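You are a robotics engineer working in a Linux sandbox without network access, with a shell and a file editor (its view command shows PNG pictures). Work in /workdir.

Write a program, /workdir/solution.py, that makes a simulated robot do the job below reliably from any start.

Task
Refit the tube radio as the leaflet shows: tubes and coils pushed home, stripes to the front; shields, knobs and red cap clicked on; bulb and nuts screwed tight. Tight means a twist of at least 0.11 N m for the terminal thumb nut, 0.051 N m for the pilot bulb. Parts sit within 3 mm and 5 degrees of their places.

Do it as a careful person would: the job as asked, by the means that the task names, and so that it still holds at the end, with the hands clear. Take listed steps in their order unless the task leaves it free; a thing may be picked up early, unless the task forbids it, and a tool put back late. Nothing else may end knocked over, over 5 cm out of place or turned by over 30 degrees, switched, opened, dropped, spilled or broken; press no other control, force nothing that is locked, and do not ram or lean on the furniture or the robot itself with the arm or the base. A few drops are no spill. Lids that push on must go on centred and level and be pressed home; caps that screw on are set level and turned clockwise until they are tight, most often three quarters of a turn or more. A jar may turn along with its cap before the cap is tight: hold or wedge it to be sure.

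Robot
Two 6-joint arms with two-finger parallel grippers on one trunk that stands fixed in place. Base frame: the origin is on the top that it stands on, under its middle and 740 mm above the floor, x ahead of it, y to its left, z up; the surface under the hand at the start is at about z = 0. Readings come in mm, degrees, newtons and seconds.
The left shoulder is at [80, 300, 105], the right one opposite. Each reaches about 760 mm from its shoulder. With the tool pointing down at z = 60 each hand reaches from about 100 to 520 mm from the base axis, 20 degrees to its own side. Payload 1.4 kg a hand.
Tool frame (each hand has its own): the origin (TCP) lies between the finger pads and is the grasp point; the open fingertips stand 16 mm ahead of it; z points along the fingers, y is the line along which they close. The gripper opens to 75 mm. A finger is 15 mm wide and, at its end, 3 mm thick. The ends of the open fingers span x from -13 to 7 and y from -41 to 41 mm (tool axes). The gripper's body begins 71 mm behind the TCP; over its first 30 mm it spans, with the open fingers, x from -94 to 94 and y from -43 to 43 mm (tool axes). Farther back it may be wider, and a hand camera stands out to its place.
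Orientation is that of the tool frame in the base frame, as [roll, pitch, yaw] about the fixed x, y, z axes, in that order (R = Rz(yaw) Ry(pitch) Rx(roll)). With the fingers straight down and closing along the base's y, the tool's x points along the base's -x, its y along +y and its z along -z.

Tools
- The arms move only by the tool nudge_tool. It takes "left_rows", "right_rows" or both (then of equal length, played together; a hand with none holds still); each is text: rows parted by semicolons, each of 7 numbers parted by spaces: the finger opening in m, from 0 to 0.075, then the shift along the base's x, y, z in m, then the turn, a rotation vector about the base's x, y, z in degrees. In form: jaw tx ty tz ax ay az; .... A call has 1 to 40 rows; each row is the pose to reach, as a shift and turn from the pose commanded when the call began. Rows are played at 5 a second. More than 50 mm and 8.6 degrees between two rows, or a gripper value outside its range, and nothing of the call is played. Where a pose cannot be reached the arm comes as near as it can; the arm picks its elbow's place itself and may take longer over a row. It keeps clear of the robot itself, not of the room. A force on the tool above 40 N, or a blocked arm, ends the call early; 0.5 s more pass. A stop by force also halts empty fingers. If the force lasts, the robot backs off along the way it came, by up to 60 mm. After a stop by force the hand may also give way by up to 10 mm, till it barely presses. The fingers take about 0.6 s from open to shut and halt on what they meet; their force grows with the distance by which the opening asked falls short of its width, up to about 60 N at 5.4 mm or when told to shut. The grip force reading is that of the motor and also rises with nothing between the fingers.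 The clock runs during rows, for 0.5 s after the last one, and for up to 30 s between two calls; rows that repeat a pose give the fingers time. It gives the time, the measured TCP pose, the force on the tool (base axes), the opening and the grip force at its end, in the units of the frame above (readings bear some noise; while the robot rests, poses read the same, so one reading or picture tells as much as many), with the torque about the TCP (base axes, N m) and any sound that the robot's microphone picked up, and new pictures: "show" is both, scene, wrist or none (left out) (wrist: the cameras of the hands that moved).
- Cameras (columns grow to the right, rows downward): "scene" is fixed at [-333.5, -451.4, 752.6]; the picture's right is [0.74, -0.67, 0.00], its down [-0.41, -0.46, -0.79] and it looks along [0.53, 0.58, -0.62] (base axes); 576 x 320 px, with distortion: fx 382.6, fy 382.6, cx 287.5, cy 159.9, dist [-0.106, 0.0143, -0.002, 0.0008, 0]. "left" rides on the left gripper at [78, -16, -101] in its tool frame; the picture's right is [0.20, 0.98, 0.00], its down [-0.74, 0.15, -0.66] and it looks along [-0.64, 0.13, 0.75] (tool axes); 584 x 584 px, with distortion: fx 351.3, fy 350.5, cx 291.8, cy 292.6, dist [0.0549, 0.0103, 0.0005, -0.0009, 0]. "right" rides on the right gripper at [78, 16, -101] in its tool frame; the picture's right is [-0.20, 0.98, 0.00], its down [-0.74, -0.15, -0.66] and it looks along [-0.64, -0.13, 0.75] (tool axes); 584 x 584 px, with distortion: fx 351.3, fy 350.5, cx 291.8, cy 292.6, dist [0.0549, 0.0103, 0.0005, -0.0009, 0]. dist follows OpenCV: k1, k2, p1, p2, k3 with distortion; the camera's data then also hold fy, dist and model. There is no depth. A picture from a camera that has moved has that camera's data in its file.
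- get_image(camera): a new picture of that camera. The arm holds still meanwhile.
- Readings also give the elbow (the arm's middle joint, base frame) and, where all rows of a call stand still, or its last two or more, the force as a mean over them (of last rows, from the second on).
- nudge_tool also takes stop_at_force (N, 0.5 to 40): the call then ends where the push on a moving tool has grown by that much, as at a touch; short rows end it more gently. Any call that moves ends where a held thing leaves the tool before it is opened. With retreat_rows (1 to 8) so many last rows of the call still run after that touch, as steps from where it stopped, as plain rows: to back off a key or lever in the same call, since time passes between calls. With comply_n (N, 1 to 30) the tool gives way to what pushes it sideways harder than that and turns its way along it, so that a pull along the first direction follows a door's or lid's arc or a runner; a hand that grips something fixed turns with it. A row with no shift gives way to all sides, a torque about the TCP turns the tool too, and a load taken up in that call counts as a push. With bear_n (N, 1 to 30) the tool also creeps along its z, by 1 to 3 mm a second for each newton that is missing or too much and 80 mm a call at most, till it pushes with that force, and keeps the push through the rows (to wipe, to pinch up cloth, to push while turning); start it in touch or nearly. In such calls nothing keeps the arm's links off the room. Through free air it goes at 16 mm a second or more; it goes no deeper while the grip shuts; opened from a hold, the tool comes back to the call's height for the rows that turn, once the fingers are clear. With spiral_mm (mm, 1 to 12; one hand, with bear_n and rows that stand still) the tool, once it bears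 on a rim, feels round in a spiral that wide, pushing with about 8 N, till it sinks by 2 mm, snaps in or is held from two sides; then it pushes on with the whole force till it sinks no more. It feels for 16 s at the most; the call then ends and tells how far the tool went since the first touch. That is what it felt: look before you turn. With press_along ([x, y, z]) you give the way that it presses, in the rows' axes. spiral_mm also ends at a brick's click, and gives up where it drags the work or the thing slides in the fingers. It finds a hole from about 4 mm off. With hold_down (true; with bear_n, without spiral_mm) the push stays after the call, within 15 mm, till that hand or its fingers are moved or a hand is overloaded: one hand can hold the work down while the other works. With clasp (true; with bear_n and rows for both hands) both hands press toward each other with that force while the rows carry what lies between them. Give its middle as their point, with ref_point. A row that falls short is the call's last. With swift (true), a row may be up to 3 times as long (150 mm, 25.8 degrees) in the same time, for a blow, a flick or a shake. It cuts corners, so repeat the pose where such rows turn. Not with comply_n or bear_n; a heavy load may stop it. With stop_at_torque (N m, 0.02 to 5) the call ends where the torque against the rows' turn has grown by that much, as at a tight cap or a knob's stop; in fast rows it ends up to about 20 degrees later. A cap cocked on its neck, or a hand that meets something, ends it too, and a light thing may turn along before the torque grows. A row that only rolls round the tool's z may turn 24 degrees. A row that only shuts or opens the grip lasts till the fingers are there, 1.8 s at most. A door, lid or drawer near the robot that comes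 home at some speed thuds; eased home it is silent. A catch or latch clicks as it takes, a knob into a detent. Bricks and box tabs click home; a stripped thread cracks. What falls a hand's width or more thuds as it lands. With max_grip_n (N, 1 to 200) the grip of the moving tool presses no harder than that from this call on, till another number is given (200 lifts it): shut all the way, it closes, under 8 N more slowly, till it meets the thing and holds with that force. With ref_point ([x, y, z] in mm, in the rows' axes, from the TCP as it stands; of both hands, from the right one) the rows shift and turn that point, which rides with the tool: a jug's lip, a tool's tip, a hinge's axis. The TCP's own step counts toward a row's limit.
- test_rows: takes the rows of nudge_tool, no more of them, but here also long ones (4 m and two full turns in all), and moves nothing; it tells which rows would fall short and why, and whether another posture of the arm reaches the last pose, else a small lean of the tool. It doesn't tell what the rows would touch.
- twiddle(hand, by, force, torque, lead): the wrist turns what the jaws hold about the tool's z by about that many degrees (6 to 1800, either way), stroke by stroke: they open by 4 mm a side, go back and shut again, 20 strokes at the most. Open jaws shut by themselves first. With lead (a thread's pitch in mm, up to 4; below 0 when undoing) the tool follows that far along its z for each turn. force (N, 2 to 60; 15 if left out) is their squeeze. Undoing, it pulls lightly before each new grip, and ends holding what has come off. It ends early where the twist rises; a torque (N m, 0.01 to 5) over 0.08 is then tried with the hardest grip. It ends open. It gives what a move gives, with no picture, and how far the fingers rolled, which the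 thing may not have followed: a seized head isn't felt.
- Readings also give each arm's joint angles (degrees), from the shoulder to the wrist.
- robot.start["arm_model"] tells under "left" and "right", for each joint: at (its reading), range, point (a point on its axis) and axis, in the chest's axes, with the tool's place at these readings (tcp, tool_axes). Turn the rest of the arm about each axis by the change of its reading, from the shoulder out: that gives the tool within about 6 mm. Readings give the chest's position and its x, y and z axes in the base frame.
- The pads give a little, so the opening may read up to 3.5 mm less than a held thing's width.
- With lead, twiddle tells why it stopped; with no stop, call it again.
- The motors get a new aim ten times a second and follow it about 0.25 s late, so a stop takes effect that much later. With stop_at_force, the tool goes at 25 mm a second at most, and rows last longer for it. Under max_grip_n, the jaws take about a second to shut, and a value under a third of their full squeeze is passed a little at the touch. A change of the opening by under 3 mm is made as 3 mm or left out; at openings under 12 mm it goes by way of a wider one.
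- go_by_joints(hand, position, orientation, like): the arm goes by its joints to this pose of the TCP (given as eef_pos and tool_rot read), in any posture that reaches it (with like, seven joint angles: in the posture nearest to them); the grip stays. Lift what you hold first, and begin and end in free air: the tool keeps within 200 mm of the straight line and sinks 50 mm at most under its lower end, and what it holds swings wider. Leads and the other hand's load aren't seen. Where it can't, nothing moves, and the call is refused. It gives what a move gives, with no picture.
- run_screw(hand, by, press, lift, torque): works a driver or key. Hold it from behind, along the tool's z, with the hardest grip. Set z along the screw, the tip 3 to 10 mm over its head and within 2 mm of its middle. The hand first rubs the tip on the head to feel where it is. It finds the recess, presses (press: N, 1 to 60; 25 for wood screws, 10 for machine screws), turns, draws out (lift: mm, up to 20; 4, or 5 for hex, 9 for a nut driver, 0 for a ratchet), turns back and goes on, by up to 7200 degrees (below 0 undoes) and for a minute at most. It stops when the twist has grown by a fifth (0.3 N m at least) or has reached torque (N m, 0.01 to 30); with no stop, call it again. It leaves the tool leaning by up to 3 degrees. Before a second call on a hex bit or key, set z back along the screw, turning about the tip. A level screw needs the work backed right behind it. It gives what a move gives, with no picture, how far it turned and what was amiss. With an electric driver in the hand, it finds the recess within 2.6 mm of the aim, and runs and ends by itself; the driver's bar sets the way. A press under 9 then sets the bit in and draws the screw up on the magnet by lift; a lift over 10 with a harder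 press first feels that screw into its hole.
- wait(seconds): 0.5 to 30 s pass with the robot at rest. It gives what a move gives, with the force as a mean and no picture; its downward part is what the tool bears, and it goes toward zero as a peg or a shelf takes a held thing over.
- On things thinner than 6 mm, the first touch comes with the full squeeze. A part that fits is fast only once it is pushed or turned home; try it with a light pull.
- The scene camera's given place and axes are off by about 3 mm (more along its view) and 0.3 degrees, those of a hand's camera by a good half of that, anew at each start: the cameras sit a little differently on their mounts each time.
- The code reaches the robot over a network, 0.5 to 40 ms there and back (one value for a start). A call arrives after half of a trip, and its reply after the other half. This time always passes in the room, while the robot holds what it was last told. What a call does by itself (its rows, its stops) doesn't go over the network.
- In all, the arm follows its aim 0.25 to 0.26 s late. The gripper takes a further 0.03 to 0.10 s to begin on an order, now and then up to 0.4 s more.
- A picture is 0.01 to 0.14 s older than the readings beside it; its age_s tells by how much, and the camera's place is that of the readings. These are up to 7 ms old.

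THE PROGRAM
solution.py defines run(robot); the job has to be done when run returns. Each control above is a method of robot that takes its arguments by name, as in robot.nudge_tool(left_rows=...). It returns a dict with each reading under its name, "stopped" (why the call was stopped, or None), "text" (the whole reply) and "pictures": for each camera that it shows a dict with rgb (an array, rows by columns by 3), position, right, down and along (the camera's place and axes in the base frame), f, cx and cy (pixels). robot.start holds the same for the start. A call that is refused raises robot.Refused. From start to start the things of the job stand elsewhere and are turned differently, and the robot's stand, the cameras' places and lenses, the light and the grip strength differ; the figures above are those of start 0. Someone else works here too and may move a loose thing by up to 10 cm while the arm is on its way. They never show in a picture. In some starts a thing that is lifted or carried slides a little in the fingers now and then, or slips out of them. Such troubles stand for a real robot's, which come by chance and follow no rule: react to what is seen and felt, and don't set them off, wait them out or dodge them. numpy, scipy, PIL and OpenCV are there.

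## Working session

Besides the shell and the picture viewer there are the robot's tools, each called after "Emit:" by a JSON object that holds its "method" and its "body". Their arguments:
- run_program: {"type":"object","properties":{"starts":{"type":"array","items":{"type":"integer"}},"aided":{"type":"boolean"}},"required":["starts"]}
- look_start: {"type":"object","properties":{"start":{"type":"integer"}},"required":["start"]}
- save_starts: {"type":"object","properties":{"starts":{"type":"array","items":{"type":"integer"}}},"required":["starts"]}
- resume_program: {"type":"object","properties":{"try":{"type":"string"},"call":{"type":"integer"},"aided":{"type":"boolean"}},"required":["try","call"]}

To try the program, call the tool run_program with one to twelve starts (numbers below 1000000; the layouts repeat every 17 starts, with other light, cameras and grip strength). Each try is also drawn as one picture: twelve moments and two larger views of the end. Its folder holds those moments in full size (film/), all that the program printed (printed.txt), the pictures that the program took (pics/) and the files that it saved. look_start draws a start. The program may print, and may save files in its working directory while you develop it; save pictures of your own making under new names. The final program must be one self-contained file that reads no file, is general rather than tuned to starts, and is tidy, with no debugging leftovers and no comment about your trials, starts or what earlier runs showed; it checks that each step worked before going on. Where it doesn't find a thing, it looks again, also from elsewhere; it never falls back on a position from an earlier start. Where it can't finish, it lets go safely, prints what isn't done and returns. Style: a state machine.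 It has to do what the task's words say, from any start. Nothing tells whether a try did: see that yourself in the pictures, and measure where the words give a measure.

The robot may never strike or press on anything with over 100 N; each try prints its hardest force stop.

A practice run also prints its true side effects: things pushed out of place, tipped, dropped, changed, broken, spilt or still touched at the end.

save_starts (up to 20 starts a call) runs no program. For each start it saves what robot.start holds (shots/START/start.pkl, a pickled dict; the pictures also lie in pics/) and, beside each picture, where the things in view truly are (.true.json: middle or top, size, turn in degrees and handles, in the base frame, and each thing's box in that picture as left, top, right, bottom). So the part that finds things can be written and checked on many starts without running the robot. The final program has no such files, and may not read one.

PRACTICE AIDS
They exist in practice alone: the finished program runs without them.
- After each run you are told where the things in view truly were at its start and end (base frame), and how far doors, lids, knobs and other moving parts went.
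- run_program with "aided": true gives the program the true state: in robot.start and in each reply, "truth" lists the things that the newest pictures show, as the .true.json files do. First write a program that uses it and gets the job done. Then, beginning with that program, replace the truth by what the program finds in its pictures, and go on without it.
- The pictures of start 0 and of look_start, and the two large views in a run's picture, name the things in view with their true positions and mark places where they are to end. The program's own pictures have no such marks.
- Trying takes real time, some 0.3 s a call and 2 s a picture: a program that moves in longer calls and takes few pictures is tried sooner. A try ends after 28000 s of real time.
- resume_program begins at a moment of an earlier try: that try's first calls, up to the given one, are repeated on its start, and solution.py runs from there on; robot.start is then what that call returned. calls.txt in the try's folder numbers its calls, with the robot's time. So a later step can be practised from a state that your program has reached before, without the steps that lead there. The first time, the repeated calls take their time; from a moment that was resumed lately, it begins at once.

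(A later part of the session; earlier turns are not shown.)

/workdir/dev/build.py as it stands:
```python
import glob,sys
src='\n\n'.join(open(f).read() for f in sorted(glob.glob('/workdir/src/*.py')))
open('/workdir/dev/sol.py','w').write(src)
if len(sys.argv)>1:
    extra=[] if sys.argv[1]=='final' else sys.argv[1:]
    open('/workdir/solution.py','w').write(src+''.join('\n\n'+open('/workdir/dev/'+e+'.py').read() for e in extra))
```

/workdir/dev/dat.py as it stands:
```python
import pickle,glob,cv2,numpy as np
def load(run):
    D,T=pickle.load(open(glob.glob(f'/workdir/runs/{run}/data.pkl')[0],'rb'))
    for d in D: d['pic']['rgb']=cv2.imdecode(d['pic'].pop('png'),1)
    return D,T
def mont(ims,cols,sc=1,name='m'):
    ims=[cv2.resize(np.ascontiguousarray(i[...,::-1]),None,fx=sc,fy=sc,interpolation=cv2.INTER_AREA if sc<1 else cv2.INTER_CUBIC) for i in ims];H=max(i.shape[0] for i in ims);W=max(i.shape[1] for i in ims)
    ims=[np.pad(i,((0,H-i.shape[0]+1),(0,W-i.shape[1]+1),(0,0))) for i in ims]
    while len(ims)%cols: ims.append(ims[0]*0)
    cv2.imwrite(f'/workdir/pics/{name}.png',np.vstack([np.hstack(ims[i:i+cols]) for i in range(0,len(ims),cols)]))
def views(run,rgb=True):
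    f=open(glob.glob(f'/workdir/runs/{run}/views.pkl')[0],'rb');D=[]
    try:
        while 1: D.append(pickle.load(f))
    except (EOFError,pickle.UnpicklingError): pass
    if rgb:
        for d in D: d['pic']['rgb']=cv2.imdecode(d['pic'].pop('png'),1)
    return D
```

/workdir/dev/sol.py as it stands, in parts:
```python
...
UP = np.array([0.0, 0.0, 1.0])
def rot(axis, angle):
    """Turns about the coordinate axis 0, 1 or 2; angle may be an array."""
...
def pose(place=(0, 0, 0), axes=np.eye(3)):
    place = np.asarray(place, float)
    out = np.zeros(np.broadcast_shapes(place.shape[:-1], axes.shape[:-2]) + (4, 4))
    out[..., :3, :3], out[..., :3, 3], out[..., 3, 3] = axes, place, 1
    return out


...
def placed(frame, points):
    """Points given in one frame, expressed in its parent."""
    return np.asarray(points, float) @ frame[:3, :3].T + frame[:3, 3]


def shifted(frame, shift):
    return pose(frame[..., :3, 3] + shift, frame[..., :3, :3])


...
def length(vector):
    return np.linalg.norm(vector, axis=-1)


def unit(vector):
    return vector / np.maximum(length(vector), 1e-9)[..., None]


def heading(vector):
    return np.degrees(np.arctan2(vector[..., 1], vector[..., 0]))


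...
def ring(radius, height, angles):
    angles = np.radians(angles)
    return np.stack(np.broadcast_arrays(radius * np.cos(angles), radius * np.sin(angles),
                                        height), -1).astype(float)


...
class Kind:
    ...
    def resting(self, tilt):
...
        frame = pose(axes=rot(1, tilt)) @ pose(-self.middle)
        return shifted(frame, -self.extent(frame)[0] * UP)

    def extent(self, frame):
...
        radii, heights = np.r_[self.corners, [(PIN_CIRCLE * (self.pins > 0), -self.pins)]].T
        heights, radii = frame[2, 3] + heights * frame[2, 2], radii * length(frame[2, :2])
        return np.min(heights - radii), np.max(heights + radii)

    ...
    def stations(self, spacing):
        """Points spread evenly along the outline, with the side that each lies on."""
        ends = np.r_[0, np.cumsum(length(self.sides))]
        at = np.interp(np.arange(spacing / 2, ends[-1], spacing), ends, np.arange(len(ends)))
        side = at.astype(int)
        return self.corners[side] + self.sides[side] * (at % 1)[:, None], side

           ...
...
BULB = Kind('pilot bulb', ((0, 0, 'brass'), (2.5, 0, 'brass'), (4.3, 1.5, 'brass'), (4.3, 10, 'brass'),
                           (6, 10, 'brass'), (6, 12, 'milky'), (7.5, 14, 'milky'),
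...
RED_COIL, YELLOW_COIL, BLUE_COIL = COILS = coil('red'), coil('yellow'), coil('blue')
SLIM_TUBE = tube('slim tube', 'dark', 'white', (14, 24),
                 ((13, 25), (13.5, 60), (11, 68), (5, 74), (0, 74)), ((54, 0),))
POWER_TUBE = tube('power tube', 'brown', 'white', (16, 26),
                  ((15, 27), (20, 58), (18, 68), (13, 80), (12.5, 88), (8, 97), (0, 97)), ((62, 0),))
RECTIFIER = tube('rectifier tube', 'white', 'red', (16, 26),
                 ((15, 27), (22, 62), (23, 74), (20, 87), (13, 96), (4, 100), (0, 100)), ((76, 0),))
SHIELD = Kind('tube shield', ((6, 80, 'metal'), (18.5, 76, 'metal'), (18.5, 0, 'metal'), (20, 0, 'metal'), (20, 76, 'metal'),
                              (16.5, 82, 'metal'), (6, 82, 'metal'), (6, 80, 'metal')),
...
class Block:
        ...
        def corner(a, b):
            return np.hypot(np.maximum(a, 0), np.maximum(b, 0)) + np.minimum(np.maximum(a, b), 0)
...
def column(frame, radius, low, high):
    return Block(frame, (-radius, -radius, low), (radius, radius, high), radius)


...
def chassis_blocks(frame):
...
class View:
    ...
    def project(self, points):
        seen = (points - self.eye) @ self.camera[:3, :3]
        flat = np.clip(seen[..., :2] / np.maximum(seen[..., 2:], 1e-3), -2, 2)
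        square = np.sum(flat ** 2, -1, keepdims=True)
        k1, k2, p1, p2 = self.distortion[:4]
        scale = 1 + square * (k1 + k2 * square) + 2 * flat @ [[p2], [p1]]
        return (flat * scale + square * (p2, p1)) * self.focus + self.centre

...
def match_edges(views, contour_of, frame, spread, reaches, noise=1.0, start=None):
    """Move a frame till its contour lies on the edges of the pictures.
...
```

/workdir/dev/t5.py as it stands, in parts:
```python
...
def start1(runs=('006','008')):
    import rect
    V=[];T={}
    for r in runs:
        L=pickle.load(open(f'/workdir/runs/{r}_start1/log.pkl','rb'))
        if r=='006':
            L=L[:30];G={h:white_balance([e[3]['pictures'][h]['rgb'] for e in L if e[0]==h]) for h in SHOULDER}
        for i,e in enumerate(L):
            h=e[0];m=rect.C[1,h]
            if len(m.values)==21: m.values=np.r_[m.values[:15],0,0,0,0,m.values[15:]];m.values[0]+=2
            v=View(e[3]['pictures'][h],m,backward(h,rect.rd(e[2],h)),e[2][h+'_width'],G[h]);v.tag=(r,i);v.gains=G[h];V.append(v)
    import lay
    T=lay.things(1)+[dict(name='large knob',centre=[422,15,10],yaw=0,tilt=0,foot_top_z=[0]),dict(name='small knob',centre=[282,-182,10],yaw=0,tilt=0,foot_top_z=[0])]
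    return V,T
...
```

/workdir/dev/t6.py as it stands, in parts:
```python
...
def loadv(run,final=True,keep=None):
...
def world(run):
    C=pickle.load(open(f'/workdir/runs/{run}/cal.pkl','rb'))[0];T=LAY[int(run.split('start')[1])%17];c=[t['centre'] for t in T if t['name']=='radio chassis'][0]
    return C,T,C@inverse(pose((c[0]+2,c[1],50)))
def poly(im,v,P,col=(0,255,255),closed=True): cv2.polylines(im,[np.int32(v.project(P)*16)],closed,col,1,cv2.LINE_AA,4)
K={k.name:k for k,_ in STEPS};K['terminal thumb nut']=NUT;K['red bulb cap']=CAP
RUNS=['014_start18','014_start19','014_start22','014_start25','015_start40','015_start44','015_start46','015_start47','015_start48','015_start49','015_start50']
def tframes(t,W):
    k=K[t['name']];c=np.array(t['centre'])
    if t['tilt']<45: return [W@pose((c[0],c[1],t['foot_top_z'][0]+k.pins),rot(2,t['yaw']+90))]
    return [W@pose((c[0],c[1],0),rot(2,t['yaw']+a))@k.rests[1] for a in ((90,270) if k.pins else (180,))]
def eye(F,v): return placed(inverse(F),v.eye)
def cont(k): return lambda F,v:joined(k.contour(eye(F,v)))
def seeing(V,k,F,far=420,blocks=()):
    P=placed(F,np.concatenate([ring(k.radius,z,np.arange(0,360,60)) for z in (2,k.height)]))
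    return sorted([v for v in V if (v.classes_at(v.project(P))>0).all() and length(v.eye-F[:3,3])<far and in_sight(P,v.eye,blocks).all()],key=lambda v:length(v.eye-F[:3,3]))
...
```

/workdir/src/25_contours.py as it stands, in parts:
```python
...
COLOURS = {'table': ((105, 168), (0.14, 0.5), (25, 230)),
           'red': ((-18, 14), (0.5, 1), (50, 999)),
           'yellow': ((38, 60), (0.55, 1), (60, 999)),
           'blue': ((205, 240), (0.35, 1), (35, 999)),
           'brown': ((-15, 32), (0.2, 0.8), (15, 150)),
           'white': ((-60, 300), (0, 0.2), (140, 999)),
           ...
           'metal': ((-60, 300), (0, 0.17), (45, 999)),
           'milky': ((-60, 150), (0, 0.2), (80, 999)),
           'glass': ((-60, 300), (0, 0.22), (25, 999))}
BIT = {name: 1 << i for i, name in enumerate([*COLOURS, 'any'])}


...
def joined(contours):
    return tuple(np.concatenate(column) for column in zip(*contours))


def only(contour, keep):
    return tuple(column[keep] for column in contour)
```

View /workdir/pics/m.png

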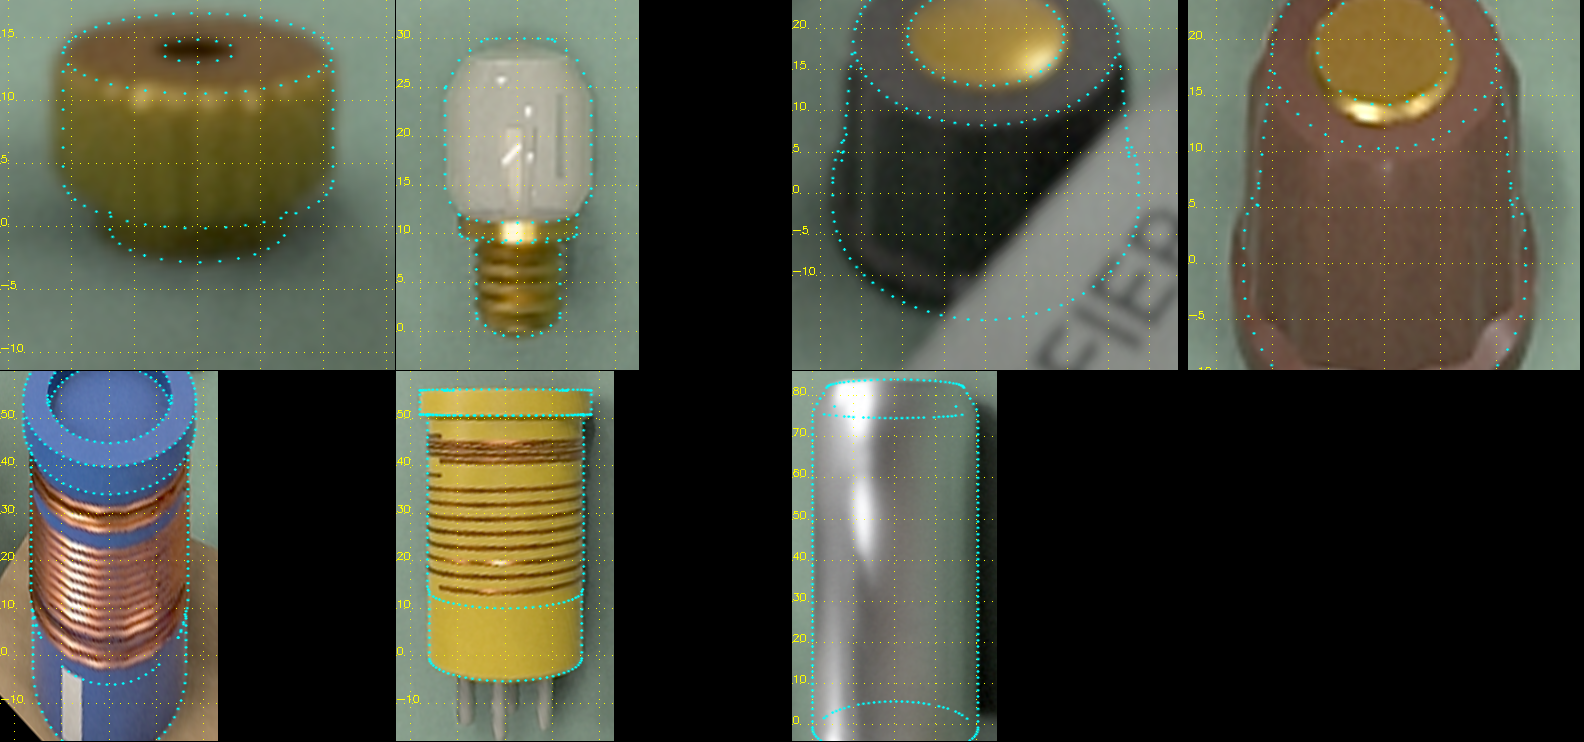

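```bash
cd /workdir; cat > src/30_things.py <<'E'
# ------------------------------------------------------------------------------------- parts
# A part's frame has z along its axis, the origin in the foot of its body and the stripe at -x.
# The chassis' frame has its origin in the middle of the top plate and its front at -x.

@dataclass(eq=False)
class Kind:
    name: str
    outline: tuple       # (radius, height, colours up to the next corner), from the foot up
    grips: tuple = ()    # (height on the part, how far that point is ahead of the TCP)
    seat: float = 0.0    # height of its foot over the plate when it is home
    entry: float = 0.0   # ... when it first meets its socket
    clear: float = 0.0   # ... when it passes over all that it encloses
    stripe: tuple = ()   # (colour, top); it is 4 mm wide and begins at the foot
    pins: float = 0.0    # their length
    glass: tuple = ()    # (radius, height) of a clear envelope
    post: float = 0.0    # radius of what stands on the plate to take it
    twist: float = 0.0   # N m that count as tight

    def __post_init__(self):
        self.corners = np.array([corner[:2] for corner in self.outline], float)
        self.colours = np.array([bits(corner[2]) for corner in self.outline[:-1]])
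        self.sides = np.diff(self.corners, axis=0)
        self.normals = unit(self.sides)[:, ::-1] * (1, -1)
        self.hull = np.array([*self.corners, *self.glass, (10 * (self.pins > 0), -self.pins)])
        self.radius, self.height = self.hull.max(0)
        self.middle = np.array([0, 0, (self.height - self.pins) / 2])
        self.opening = 2 * self.radius + 12
        lying = min((self.resting(tilt) for tilt in np.arange(75, 105, 0.5)),
                    key=lambda frame: placed(frame, self.middle)[2])
        self.rests = self.resting(0), lying, self.resting(180)
        at, side = (np.repeat(column, 9, 0) for column in self.spread(self.radius / 5 + self.height / 25))
        angle = np.arange(len(side)) * 41.7
        self.skin = only((ring(*at.T, angle), ring(*self.normals[side].T, angle), self.colours[side], at[:, 0]),
                         self.colours[side] > 0)

    def resting(self, tilt):
        """Its frame when it rests at this tilt with its middle over the origin."""
        frame = pose(axes=rot(1, tilt)) @ pose(-self.middle)
        return shifted(frame, -self.extent(frame)[0] * UP)

    def extent(self, frame):
        """The heights of its lowest and highest point."""
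        heights = frame[2, 3] + self.hull[:, 1] * frame[2, 2]
        radii = self.hull[:, 0] * length(frame[2, :2])
        return np.min(heights - radii), np.max(heights + radii)

    def spheres(self):
        size = min(self.radius, self.height / 2)
        heights = np.linspace(size - self.pins, self.height - size, int(self.height / size) + 1)
        return np.array([(0, 0, height, self.radius + 1) for height in heights])

    def spread(self, spacing):
        """Points spread evenly along the outline, with the side that each lies on."""
        ends = np.r_[0, np.cumsum(length(self.sides))]
        at = np.interp(np.arange(spacing / 2, ends[-1], spacing), ends, np.arange(len(ends)))
        side = at.astype(int)
        return self.corners[side] + self.sides[side] * (at % 1)[:, None], side

    def showing(self, points, eye):
        """Which points the part does not hide: their rays meet none of its cones."""
        points, rays = points[:, None], unit(eye - points)[:, None]
        across, up = self.normals[:, 0] ** 2, self.normals[:, 1]
        level = np.sum(self.normals * self.corners[:-1], 1) - up * points[..., 2]
        a = across * length(rays[..., :2]) ** 2 - (up * rays[..., 2]) ** 2 + 1e-12
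        b = across * np.sum((points * rays)[..., :2], -1) + level * up * rays[..., 2]
        c = across * length(points[..., :2]) ** 2 - level ** 2
        steps = (np.multiply.outer((-1, 1), np.sqrt(np.maximum(b * b - a * c, 0))) - b) / a
        hits = points + steps[..., None] * rays
        hits = np.stack([length(hits[..., :2]), hits[..., 2]], -1) - self.corners[:-1]
        along = np.sum(hits * self.sides, -1) / length(self.sides) ** 2
        met = (np.abs(np.sum(hits * self.normals, -1)) < 0.01) & (np.abs(along - 0.5) < 0.5)
        return ~(met & (steps > 0.5)).any((0, 2))

    def contour(self, eye, spacing=1.5):
        """Its silhouette and the plain edges within it, as seen from the eye."""
        at, side = self.spread(spacing)
        normal = self.normals[side]
        cosine = np.sum(normal * (at - (0, eye[2])), 1) / (normal[:, 0] * length(eye[:2]) + 1e-9)
        at, side, normal, cosine = only((at, side, normal, cosine), np.abs(cosine) < 0.9)
        contours = [(ring(*at.T, angle), ring(*self.sides[side].T, angle), ring(*normal.T, angle),
                     self.colours[side], np.full(len(side), bits('any')))
                    for angle in heading(eye) + np.outer((-1, 1), np.degrees(np.arccos(cosine)))]
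        counts = (2 * np.pi * self.corners[1:-1, 0] / spacing).astype(int)
        above = np.repeat(np.arange(len(counts)), counts) + 1
        angle = np.concatenate([np.linspace(0, 360, count, endpoint=False) for count in counts])
        points, tangents = ring(*self.corners[above].T, angle), ring(1, 0, angle + 90)
        lower, upper = (ring(*self.normals[side].T, angle) for side in (above - 1, above))
        slants = [np.sum(normal * unit(eye - points), 1) for normal in (lower, upper)]
        first, second = self.colours[above - 1], self.colours[above]
        anything = np.full(len(above), bits('any'))
        contours.append(only((points, tangents, lower + upper, np.where(slants[0] > 0, first, second), anything),
                             slants[0] * slants[1] < 0))
        plain = (first & second == 0) | (np.sum(lower * upper, 1) < 0.4)
        contours.append(only((points, tangents, ring(*self.sides[above].T, angle), first,
                              np.where(second, second, anything)), plain & (np.minimum(*slants) > 0.2)))
        contour = joined(contours)
        return only(contour, (contour[3] > 0) & self.showing(contour[0], eye))


def coil(colour, stripe):
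    wound = colour + ' copper'
    outline = ((0, 0, colour), (16, 0, colour), (16, 15, wound), (16.4, 17, wound),
               (16.4, 45, colour), (16, 51, ''), (18, 51, colour), (18, 56, colour),
               (13, 56, colour), (13, 52, colour), (0, 52))
    return Kind(colour + ' coil', outline, ((48, 0), (50, 8)), 0, 14, 14, (stripe, 13), 14)


def knob(name, colour, skirt, top, inlay):
    outline = ((0, 0, ''), (3.3, 0, colour), (skirt, 0, colour), (skirt, 3, colour),
               (skirt - 1, 4.5, colour), (top + 0.8, 16, colour), (top, 19, colour + ' grey'),
               (inlay, 19, 'brass'), (inlay - 1, 19.8, 'brass'), (0, 20))
    return Kind(name, outline, ((12, 9), (14, 11)), 3, 16, 16, post=5)


def tube(name, colour, stripe, base, mica, silver, glass, grip):
    """mica: the discs' radius and heights; silver: the corners of the mirrored top."""
    disc, low, high = mica
    outline = ((0, 0, colour), (base, 0, colour), (base, 23, ''), (4, 24, ''), (4, low, ''),
               (disc, low, ''), (disc / 2, low + 0.5, ''), (disc / 2, high - 0.5, ''),
               (disc, high, 'pale'), (0, high, ''), (0, silver[0][1], ''),
               *((*corner, 'metal') for corner in silver))
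    return Kind(name, outline, ((grip, 0),), 0, 14, 14, (stripe, 21), 14, glass)


NUT = Kind('thumb nut', ((2.8, 0, 'brass'), (7, 0, 'brass'), (7, 4, 'brass'), (11, 4, 'brass'),
                         (10.8, 14, 'brass'), (2.8, 14, ''), (2.8, 0)),
           ((9, 10), (10, 12)), 6, 19, 19, post=7, twist=0.11)
BULB = Kind('pilot bulb', ((0, 0, 'brass'), (2.5, 0, 'brass'), (4.2, 2, 'brass'), (4.2, 10, 'brass'),
                           (5.8, 10, 'brass'), (6, 12, 'pale'), (7.5, 15, 'pale'),
                           (7.5, 24, 'pale'), (5.5, 28.5, 'pale'), (0, 30)),
            ((20, 9), (21, 14)), 2, 12, 12, post=10.5, twist=0.051)
CAP = Kind('red cap', ((0, 12, ''), (11, 12, ''), (11, 0, ''), (13.5, 0, 'metal'), (13.5, 12, 'red'),
                       (13, 30, 'red'), (9.5, 36.5, 'red'), (0, 39)),
           ((22, 6), (23, 11)), 0, 12, 33)
SHIELD = Kind('tube shield', ((0, 0, 'dark grey'), (20, 0, 'metal'), (20, 76, 'metal'),
                              (16.5, 82, 'metal'), (6, 82, ''), (0, 82)),
              ((62, 2), (64, 9), (42, 4)), 0, 7, 75, post=18)
SMALL_KNOB = knob('small knob', 'brown', 12.5, 9.8, 6.3)
LARGE_KNOB = knob('large knob', 'dark', 18.5, 15.8, 9.5)
RED_COIL, YELLOW_COIL, BLUE_COIL = coil('red', 'pale'), coil('yellow', 'dark'), coil('blue', 'pale')
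SLIM_TUBE = tube('slim tube', 'dark', 'pale', 14, (10, 30, 57), ((10.5, 67), (5, 73), (0, 74)),
                 ((13.5, 60),), 52)
POWER_TUBE = tube('power tube', 'brown', 'pale', 16, (13.5, 36, 74.5), ((10.5, 88), (7, 96), (0, 97)),
                  ((20, 58), (18, 68), (12.5, 88)), 60)
RECTIFIER = tube('rectifier tube', 'pale', 'red', 16, (15.5, 37, 76), ((13, 94), (4, 99.5), (0, 100)),
                 ((22, 62), (23, 74), (20, 87)), 74)

PLATE_HEIGHT = 50.0
# The leaflet's steps in their order, with each part's place on the plate.
STEPS = ((NUT, (-70, 152)), (NUT, (-70, 102)), (BULB, (-70, -148)), (CAP, (-70, -148)),
         (LARGE_KNOB, (-70, -24)), (SMALL_KNOB, (-70, 42)), (SMALL_KNOB, (-70, -88)),
         (BLUE_COIL, (-4, -140)), (YELLOW_COIL, (-4, 0)), (RED_COIL, (-4, 140)),
         (SLIM_TUBE, (-4, -70)), (SLIM_TUBE, (-4, 70)), (SHIELD, (-4, 70)), (SHIELD, (-4, -70)),
         (RECTIFIER, (64, -25)), (POWER_TUBE, (64, 55)), (POWER_TUBE, (64, 130)))


@dataclass(eq=False)
class Part:
    kind: Kind
    frame: np.ndarray
    stripe_seen: bool = False
    in_socket: bool = False
    fitted: bool = False

    @property
    def middle(self):
        return placed(self.frame, self.kind.middle)

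    def block(self):
        return column(self.frame, self.kind.radius, -self.kind.pins, self.kind.height)
E
python3 - <<'E'
import re,glob
s=open('src/25_contours.py').read()
s=s.replace("'wound'","'copper'").replace("""           'milky': ((-60, 150), (0, 0.2), (80, 999)),
           'glass': ((-60, 300), (0, 0.22), (25, 999))}
BIT = {name: 1 << i for i, name in enumerate([*COLOURS, 'any'])}
""","""           'pale': ((-60, 300), (0, 0.25), (70, 999))}


@lru_cache(None)
def bits(names):
    return sum(1 << [*COLOURS, 'any'].index(name) for name in names.split())
""")
open('src/25_contours.py','w').write(s)
for f in glob.glob('src/*.py'):
    s=open(f).read();open(f,'w').write(re.sub(r"BIT\[([^\]]*)\]",r"bits(\1)",s))
E
python3 dev/build.py; cd dev; sed -i 's/joined(k.contour(eye(F,v)))/k.contour(eye(F,v))/' t5.py t6.py; cat > t7.py <<'E'
from t6 import *
import t5,copy
def small(v,k,F):
    P=v.project(placed(F,np.concatenate([ring(k.radius+14,z,np.arange(0,360,30)) for z in (-14-k.pins,k.height+14)])));a=np.clip(P.min(0).astype(int),0,584);b=np.clip(P.max(0).astype(int),0,584)
    w=copy.copy(v);w.rgb=v.rgb[a[1]:b[1],a[0]:b[0]].copy();w.classes=v.classes[a[1]:b[1],a[0]:b[0]].copy();w.centre=v.centre-a;w.truth=None;return w
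if __name__=='__main__':
  S=[]
  for run in RUNS+['016','006']:
    C,T,W=world(run if len(run)>3 else '014_start18')
    if run=='006': V=t5.start1(('006',))[0];W=pose();C=pose((277,110,50))
    else: V=loadv(run if len(run)>3 else '016_start18')
    P=[(t,Part(K[t['name']],tframes(t,W)[0])) for t in T if t['name'] in K]
    for t,p in P:
        k=p.kind;B=chassis_blocks(C)+[q.block() for _,q in P if q is not p];alt=[]
        for F in tframes(t,W):
            alt.append([(v,F,match_edges([v],cont(k),F,np.diag([1.5,1.5,1,.5,.5,2]),(6,4,2,2))) for v in seeing(V,k,F,430,B)[:8]])
        for v,F,m in max(alt,key=lambda a:sum(x[2].found for x in a)): S.append((t['name'],run,small(v,k,F),F,m.frame,m.share))
  pickle.dump(S,open('S.pkl','wb'))
  for n in sorted({s[0] for s in S}):
    s=[x for x in S if x[0]==n];print(n,len(s),'share',np.percentile([x[5] for x in s],[5,25,50,90])*100,'off',np.percentile([length(placed(x[3],K[n].middle)-placed(x[4],K[n].middle)) for x in s],[50,90,100]),'dist',np.percentile([length(x[2].eye-x[3][:3,3]) for x in s],[0,25,50]))
E
python3 t7.py
```

```text
blue coil 42 share [64.4  71.8  78.56 86.73] off [1.5  2.38 2.84] dist [198.49 323.48 337.33]
large knob 36 share [54.46 66.79 70.45 82.82] off [1.5  2.62 3.83] dist [229.31 317.04 344.71]
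pilot bulb 44 share [54.5  62.25 70.   78.77] off [0.95 1.85 3.14] dist [174.35 301.82 338.38]
power tube 35 share [41.05 50.6  57.44 68.38] off [1.05 1.71 2.32] dist [174.46 271.5  323.11]
rectifier tube 9 share [47.96 50.34 57.4  69.95] off [1.26 1.75 1.96] dist [231.94 251.58 317.62]
red bulb cap 35 share [10.96 72.03 79.36 85.56] off [0.89 1.81 3.16] dist [162.83 302.83 332.11]
red coil 31 share [60.92 77.93 82.65 88.09] off [1.66 2.42 2.92] dist [190.86 323.83 336.98]
slim tube 61 share [42.74 52.58 58.15 68.31] off [1.2  2.25 3.07] dist [143.58 263.18 302.81]
small knob 72 share [45.3  55.22 60.2  70.69] off [0.95 1.97 3.54] dist [158.94 314.18 348.97]
terminal thumb nut 90 share [70.47 81.52 87.68 95.03] off [0.94 1.92 4.49] dist [157.56 330.55 363.13]
tube shield 51 share [44.2  50.76 58.77 69.14] off [1.3  2.96 3.26] dist [170.93 288.48 335.58]
yellow coil 33 share [61.48 81.52 87.17 92.05] off [1.74 2.55 5.89] dist [184.86 326.77 341.6 ]
```

```bash
cd /workdir/dev; cat > t8.py <<'E'
from t6 import *
import collections
S=pickle.load(open('S.pkl','rb'));A=collections.defaultdict(list);N=[*COLOURS,'any']
def hsv(v,P):
    s=cv2.GaussianBlur(v.rgb.astype(np.float32),(0,0),.7)*np.float32(v.gains);h=cv2.cvtColor(cv2.remap(s,np.float32(v.project(P))[None],None,0),cv2.COLOR_RGB2HSV)[0];h[:,0]=(h[:,0]+60)%360-60;return h
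for n,run,v,F0,F,sh in S:
    k=K[n]
    if sh<.4: continue
    P,Nn,c,w=k.skin;e=eye(F,v);ok=(np.sum(Nn*unit(e-P),1)>.45)&k.showing(P,e)
    if not ok.any(): continue
    h=hsv(v,placed(F,P[ok]))
    for b in set(c[ok]): A[n,b].append(h[c[ok]==b])
    if F[2,2]>.9:
        z=0;A['bg',bits('wood' if k.pins else 'table')].append(hsv(v,placed(F,ring(k.radius+4,z,heading(e)+np.arange(-80,81,20)))))
        if k.stripe and unit(e-(-16,0,6))[0]<-.5: A[n+' stripe',bits(k.stripe[0])].append(hsv(v,placed(F,[(-k.corners[1,0],0,z) for z in (4,6,8)])))
for (n,b),h in sorted(A.items()):
    h=np.concatenate(h);names=[x for i,x in enumerate(N) if b>>i&1]
    ins=lambda x:((h>=np.array(COLOURS[x])[:,0])&(h<=np.array(COLOURS[x])[:,1])).all(1)
    print(f'{n:22}{" ".join(names):14} ok {np.any([ins(x) for x in names],0).mean():.2f} tab {ins("table").mean():.2f} wood {ins("wood").mean():.2f}',*[np.percentile(h[:,i]*(100 if i==1 else 1),[2,10,50,90,98]).astype(int).tolist() for i in range(3)])
E
python3 t8.py
```

```text
bg                    table          ok 0.98 tab 0.98 wood 0.00 [126, 133, 138, 140, 142] [13, 21, 25, 26, 27] [59, 75, 102, 128, 139]
bg                    wood           ok 0.99 tab 0.00 wood 0.99 [32, 37, 40, 43, 45] [38, 41, 44, 48, 51] [74, 95, 134, 158, 170]
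blue coil             blue           ok 0.91 tab 0.00 wood 0.00 [10, 216, 219, 220, 221] [15, 44, 62, 67, 73] [66, 88, 134, 161, 171]
blue coil             blue copper    ok 0.48 tab 0.00 wood 0.03 [-50, -27, 12, 250, 287] [21, 26, 38, 55, 62] [51, 63, 89, 142, 196]
blue coil stripe      pale           ok 1.00 tab 0.00 wood 0.00 [73, 80, 100, 147, 160] [3, 5, 8, 10, 11] [113, 122, 146, 162, 167]
large knob            dark           ok 0.98 tab 0.49 wood 0.00 [96, 109, 124, 140, 150] [8, 12, 22, 27, 31] [14, 17, 26, 42, 62]
large knob            dark grey      ok 0.86 tab 0.09 wood 0.01 [35, 50, 98, 140, 158] [3, 7, 12, 32, 43] [40, 51, 64, 110, 136]
large knob            brass          ok 0.96 tab 0.00 wood 0.04 [41, 45, 46, 56, 72] [32, 51, 74, 77, 79] [93, 103, 131, 230, 259]
pilot bulb            brass          ok 0.92 tab 0.01 wood 0.00 [42, 44, 50, 70, 90] [33, 49, 72, 85, 89] [50, 60, 83, 136, 187]
pilot bulb            pale           ok 0.91 tab 0.12 wood 0.00 [51, 74, 90, 110, 130] [12, 14, 17, 23, 51] [100, 120, 146, 172, 194]
power tube            brown          ok 0.78 tab 0.00 wood 0.53 [22, 25, 28, 42, 54] [13, 20, 59, 67, 72] [35, 43, 57, 115, 138]
power tube            metal          ok 0.99 tab 0.02 wood 0.00 [52, 97, 142, 159, 179] [1, 5, 9, 10, 15] [55, 69, 99, 119, 192]
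power tube            pale           ok 0.96 tab 0.01 wood 0.00 [90, 98, 105, 141, 159] [6, 8, 10, 11, 12] [59, 82, 107, 130, 140]
power tube stripe     pale           ok 1.00 tab 0.00 wood 0.00 [32, 33, 61, 69, 73] [9, 10, 12, 16, 18] [106, 121, 133, 144, 147]
rectifier tube        metal          ok 0.99 tab 0.00 wood 0.00 [55, 75, 140, 160, 184] [2, 4, 9, 10, 15] [54, 67, 101, 131, 251]
rectifier tube        pale           ok 0.91 tab 0.00 wood 0.01 [26, 36, 98, 127, 169] [6, 7, 10, 22, 32] [86, 102, 125, 172, 220]
rectifier tube stripe red            ok 1.00 tab 0.00 wood 0.00 [5, 5, 6, 10, 10] [78, 78, 79, 80, 80] [86, 88, 98, 106, 107]
red bulb cap          red            ok 0.98 tab 0.00 wood 0.00 [1, 2, 2, 5, 9] [51, 66, 79, 83, 84] [91, 116, 162, 192, 207]
red bulb cap          metal          ok 0.67 tab 0.19 wood 0.01 [15, 27, 114, 138, 156] [6, 7, 11, 25, 33] [70, 98, 127, 172, 202]
red coil              red            ok 0.80 tab 0.00 wood 0.01 [3, 4, 4, 10, 22] [34, 46, 65, 75, 81] [71, 97, 138, 161, 175]
red coil              red copper     ok 1.00 tab 0.00 wood 0.02 [7, 8, 12, 18, 21] [56, 65, 76, 81, 82] [59, 79, 114, 144, 171]
red coil stripe       pale           ok 1.00 tab 0.00 wood 0.00 [47, 51, 70, 80, 86] [9, 10, 11, 13, 14] [95, 121, 145, 162, 166]
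slim tube             dark           ok 0.29 tab 0.00 wood 0.22 [32, 33, 41, 58, 85] [10, 13, 42, 53, 63] [25, 32, 44, 105, 154]
slim tube             metal          ok 0.98 tab 0.00 wood 0.00 [40, 66, 139, 161, 185] [1, 3, 9, 11, 16] [59, 69, 97, 125, 208]
slim tube             pale           ok 0.99 tab 0.00 wood 0.00 [51, 59, 121, 161, 181] [2, 7, 9, 10, 11] [76, 85, 103, 153, 219]
slim tube stripe      pale           ok 1.00 tab 0.00 wood 0.00 [36, 37, 76, 90, 91] [8, 9, 10, 12, 13] [113, 120, 151, 170, 175]
small knob            brown          ok 0.79 tab 0.00 wood 0.52 [22, 23, 28, 35, 47] [9, 32, 46, 51, 56] [31, 37, 55, 85, 106]
small knob            brown grey     ok 0.25 tab 0.00 wood 0.91 [25, 28, 36, 43, 55] [17, 42, 55, 64, 68] [71, 80, 93, 124, 156]
small knob            brass          ok 0.97 tab 0.00 wood 0.09 [42, 44, 46, 49, 109] [14, 65, 74, 77, 80] [74, 103, 122, 208, 267]
terminal thumb nut    brass          ok 0.93 tab 0.00 wood 0.05 [39, 43, 47, 67, 97] [27, 53, 71, 79, 85] [43, 59, 105, 148, 265]
tube shield           dark grey      ok 0.97 tab 0.30 wood 0.00 [104, 129, 148, 169, 177] [8, 9, 12, 23, 26] [18, 25, 40, 69, 94]
tube shield           metal          ok 0.79 tab 0.25 wood 0.00 [53, 104, 136, 162, 182] [3, 7, 9, 23, 27] [66, 88, 124, 227, 261]
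yellow coil           yellow         ok 0.87 tab 0.02 wood 0.01 [30, 47, 51, 53, 93] [26, 63, 75, 84, 90] [70, 89, 159, 197, 206]
yellow coil           yellow copper  ok 0.99 tab 0.00 wood 0.06 [35, 39, 45, 51, 52] [60, 71, 79, 87, 89] [83, 100, 142, 181, 197]
yellow coil stripe    dark           ok 0.07 tab 0.00 wood 0.00 [43, 43, 45, 48, 50] [33, 42, 75, 88, 89] [31, 32, 36, 45, 51]
```

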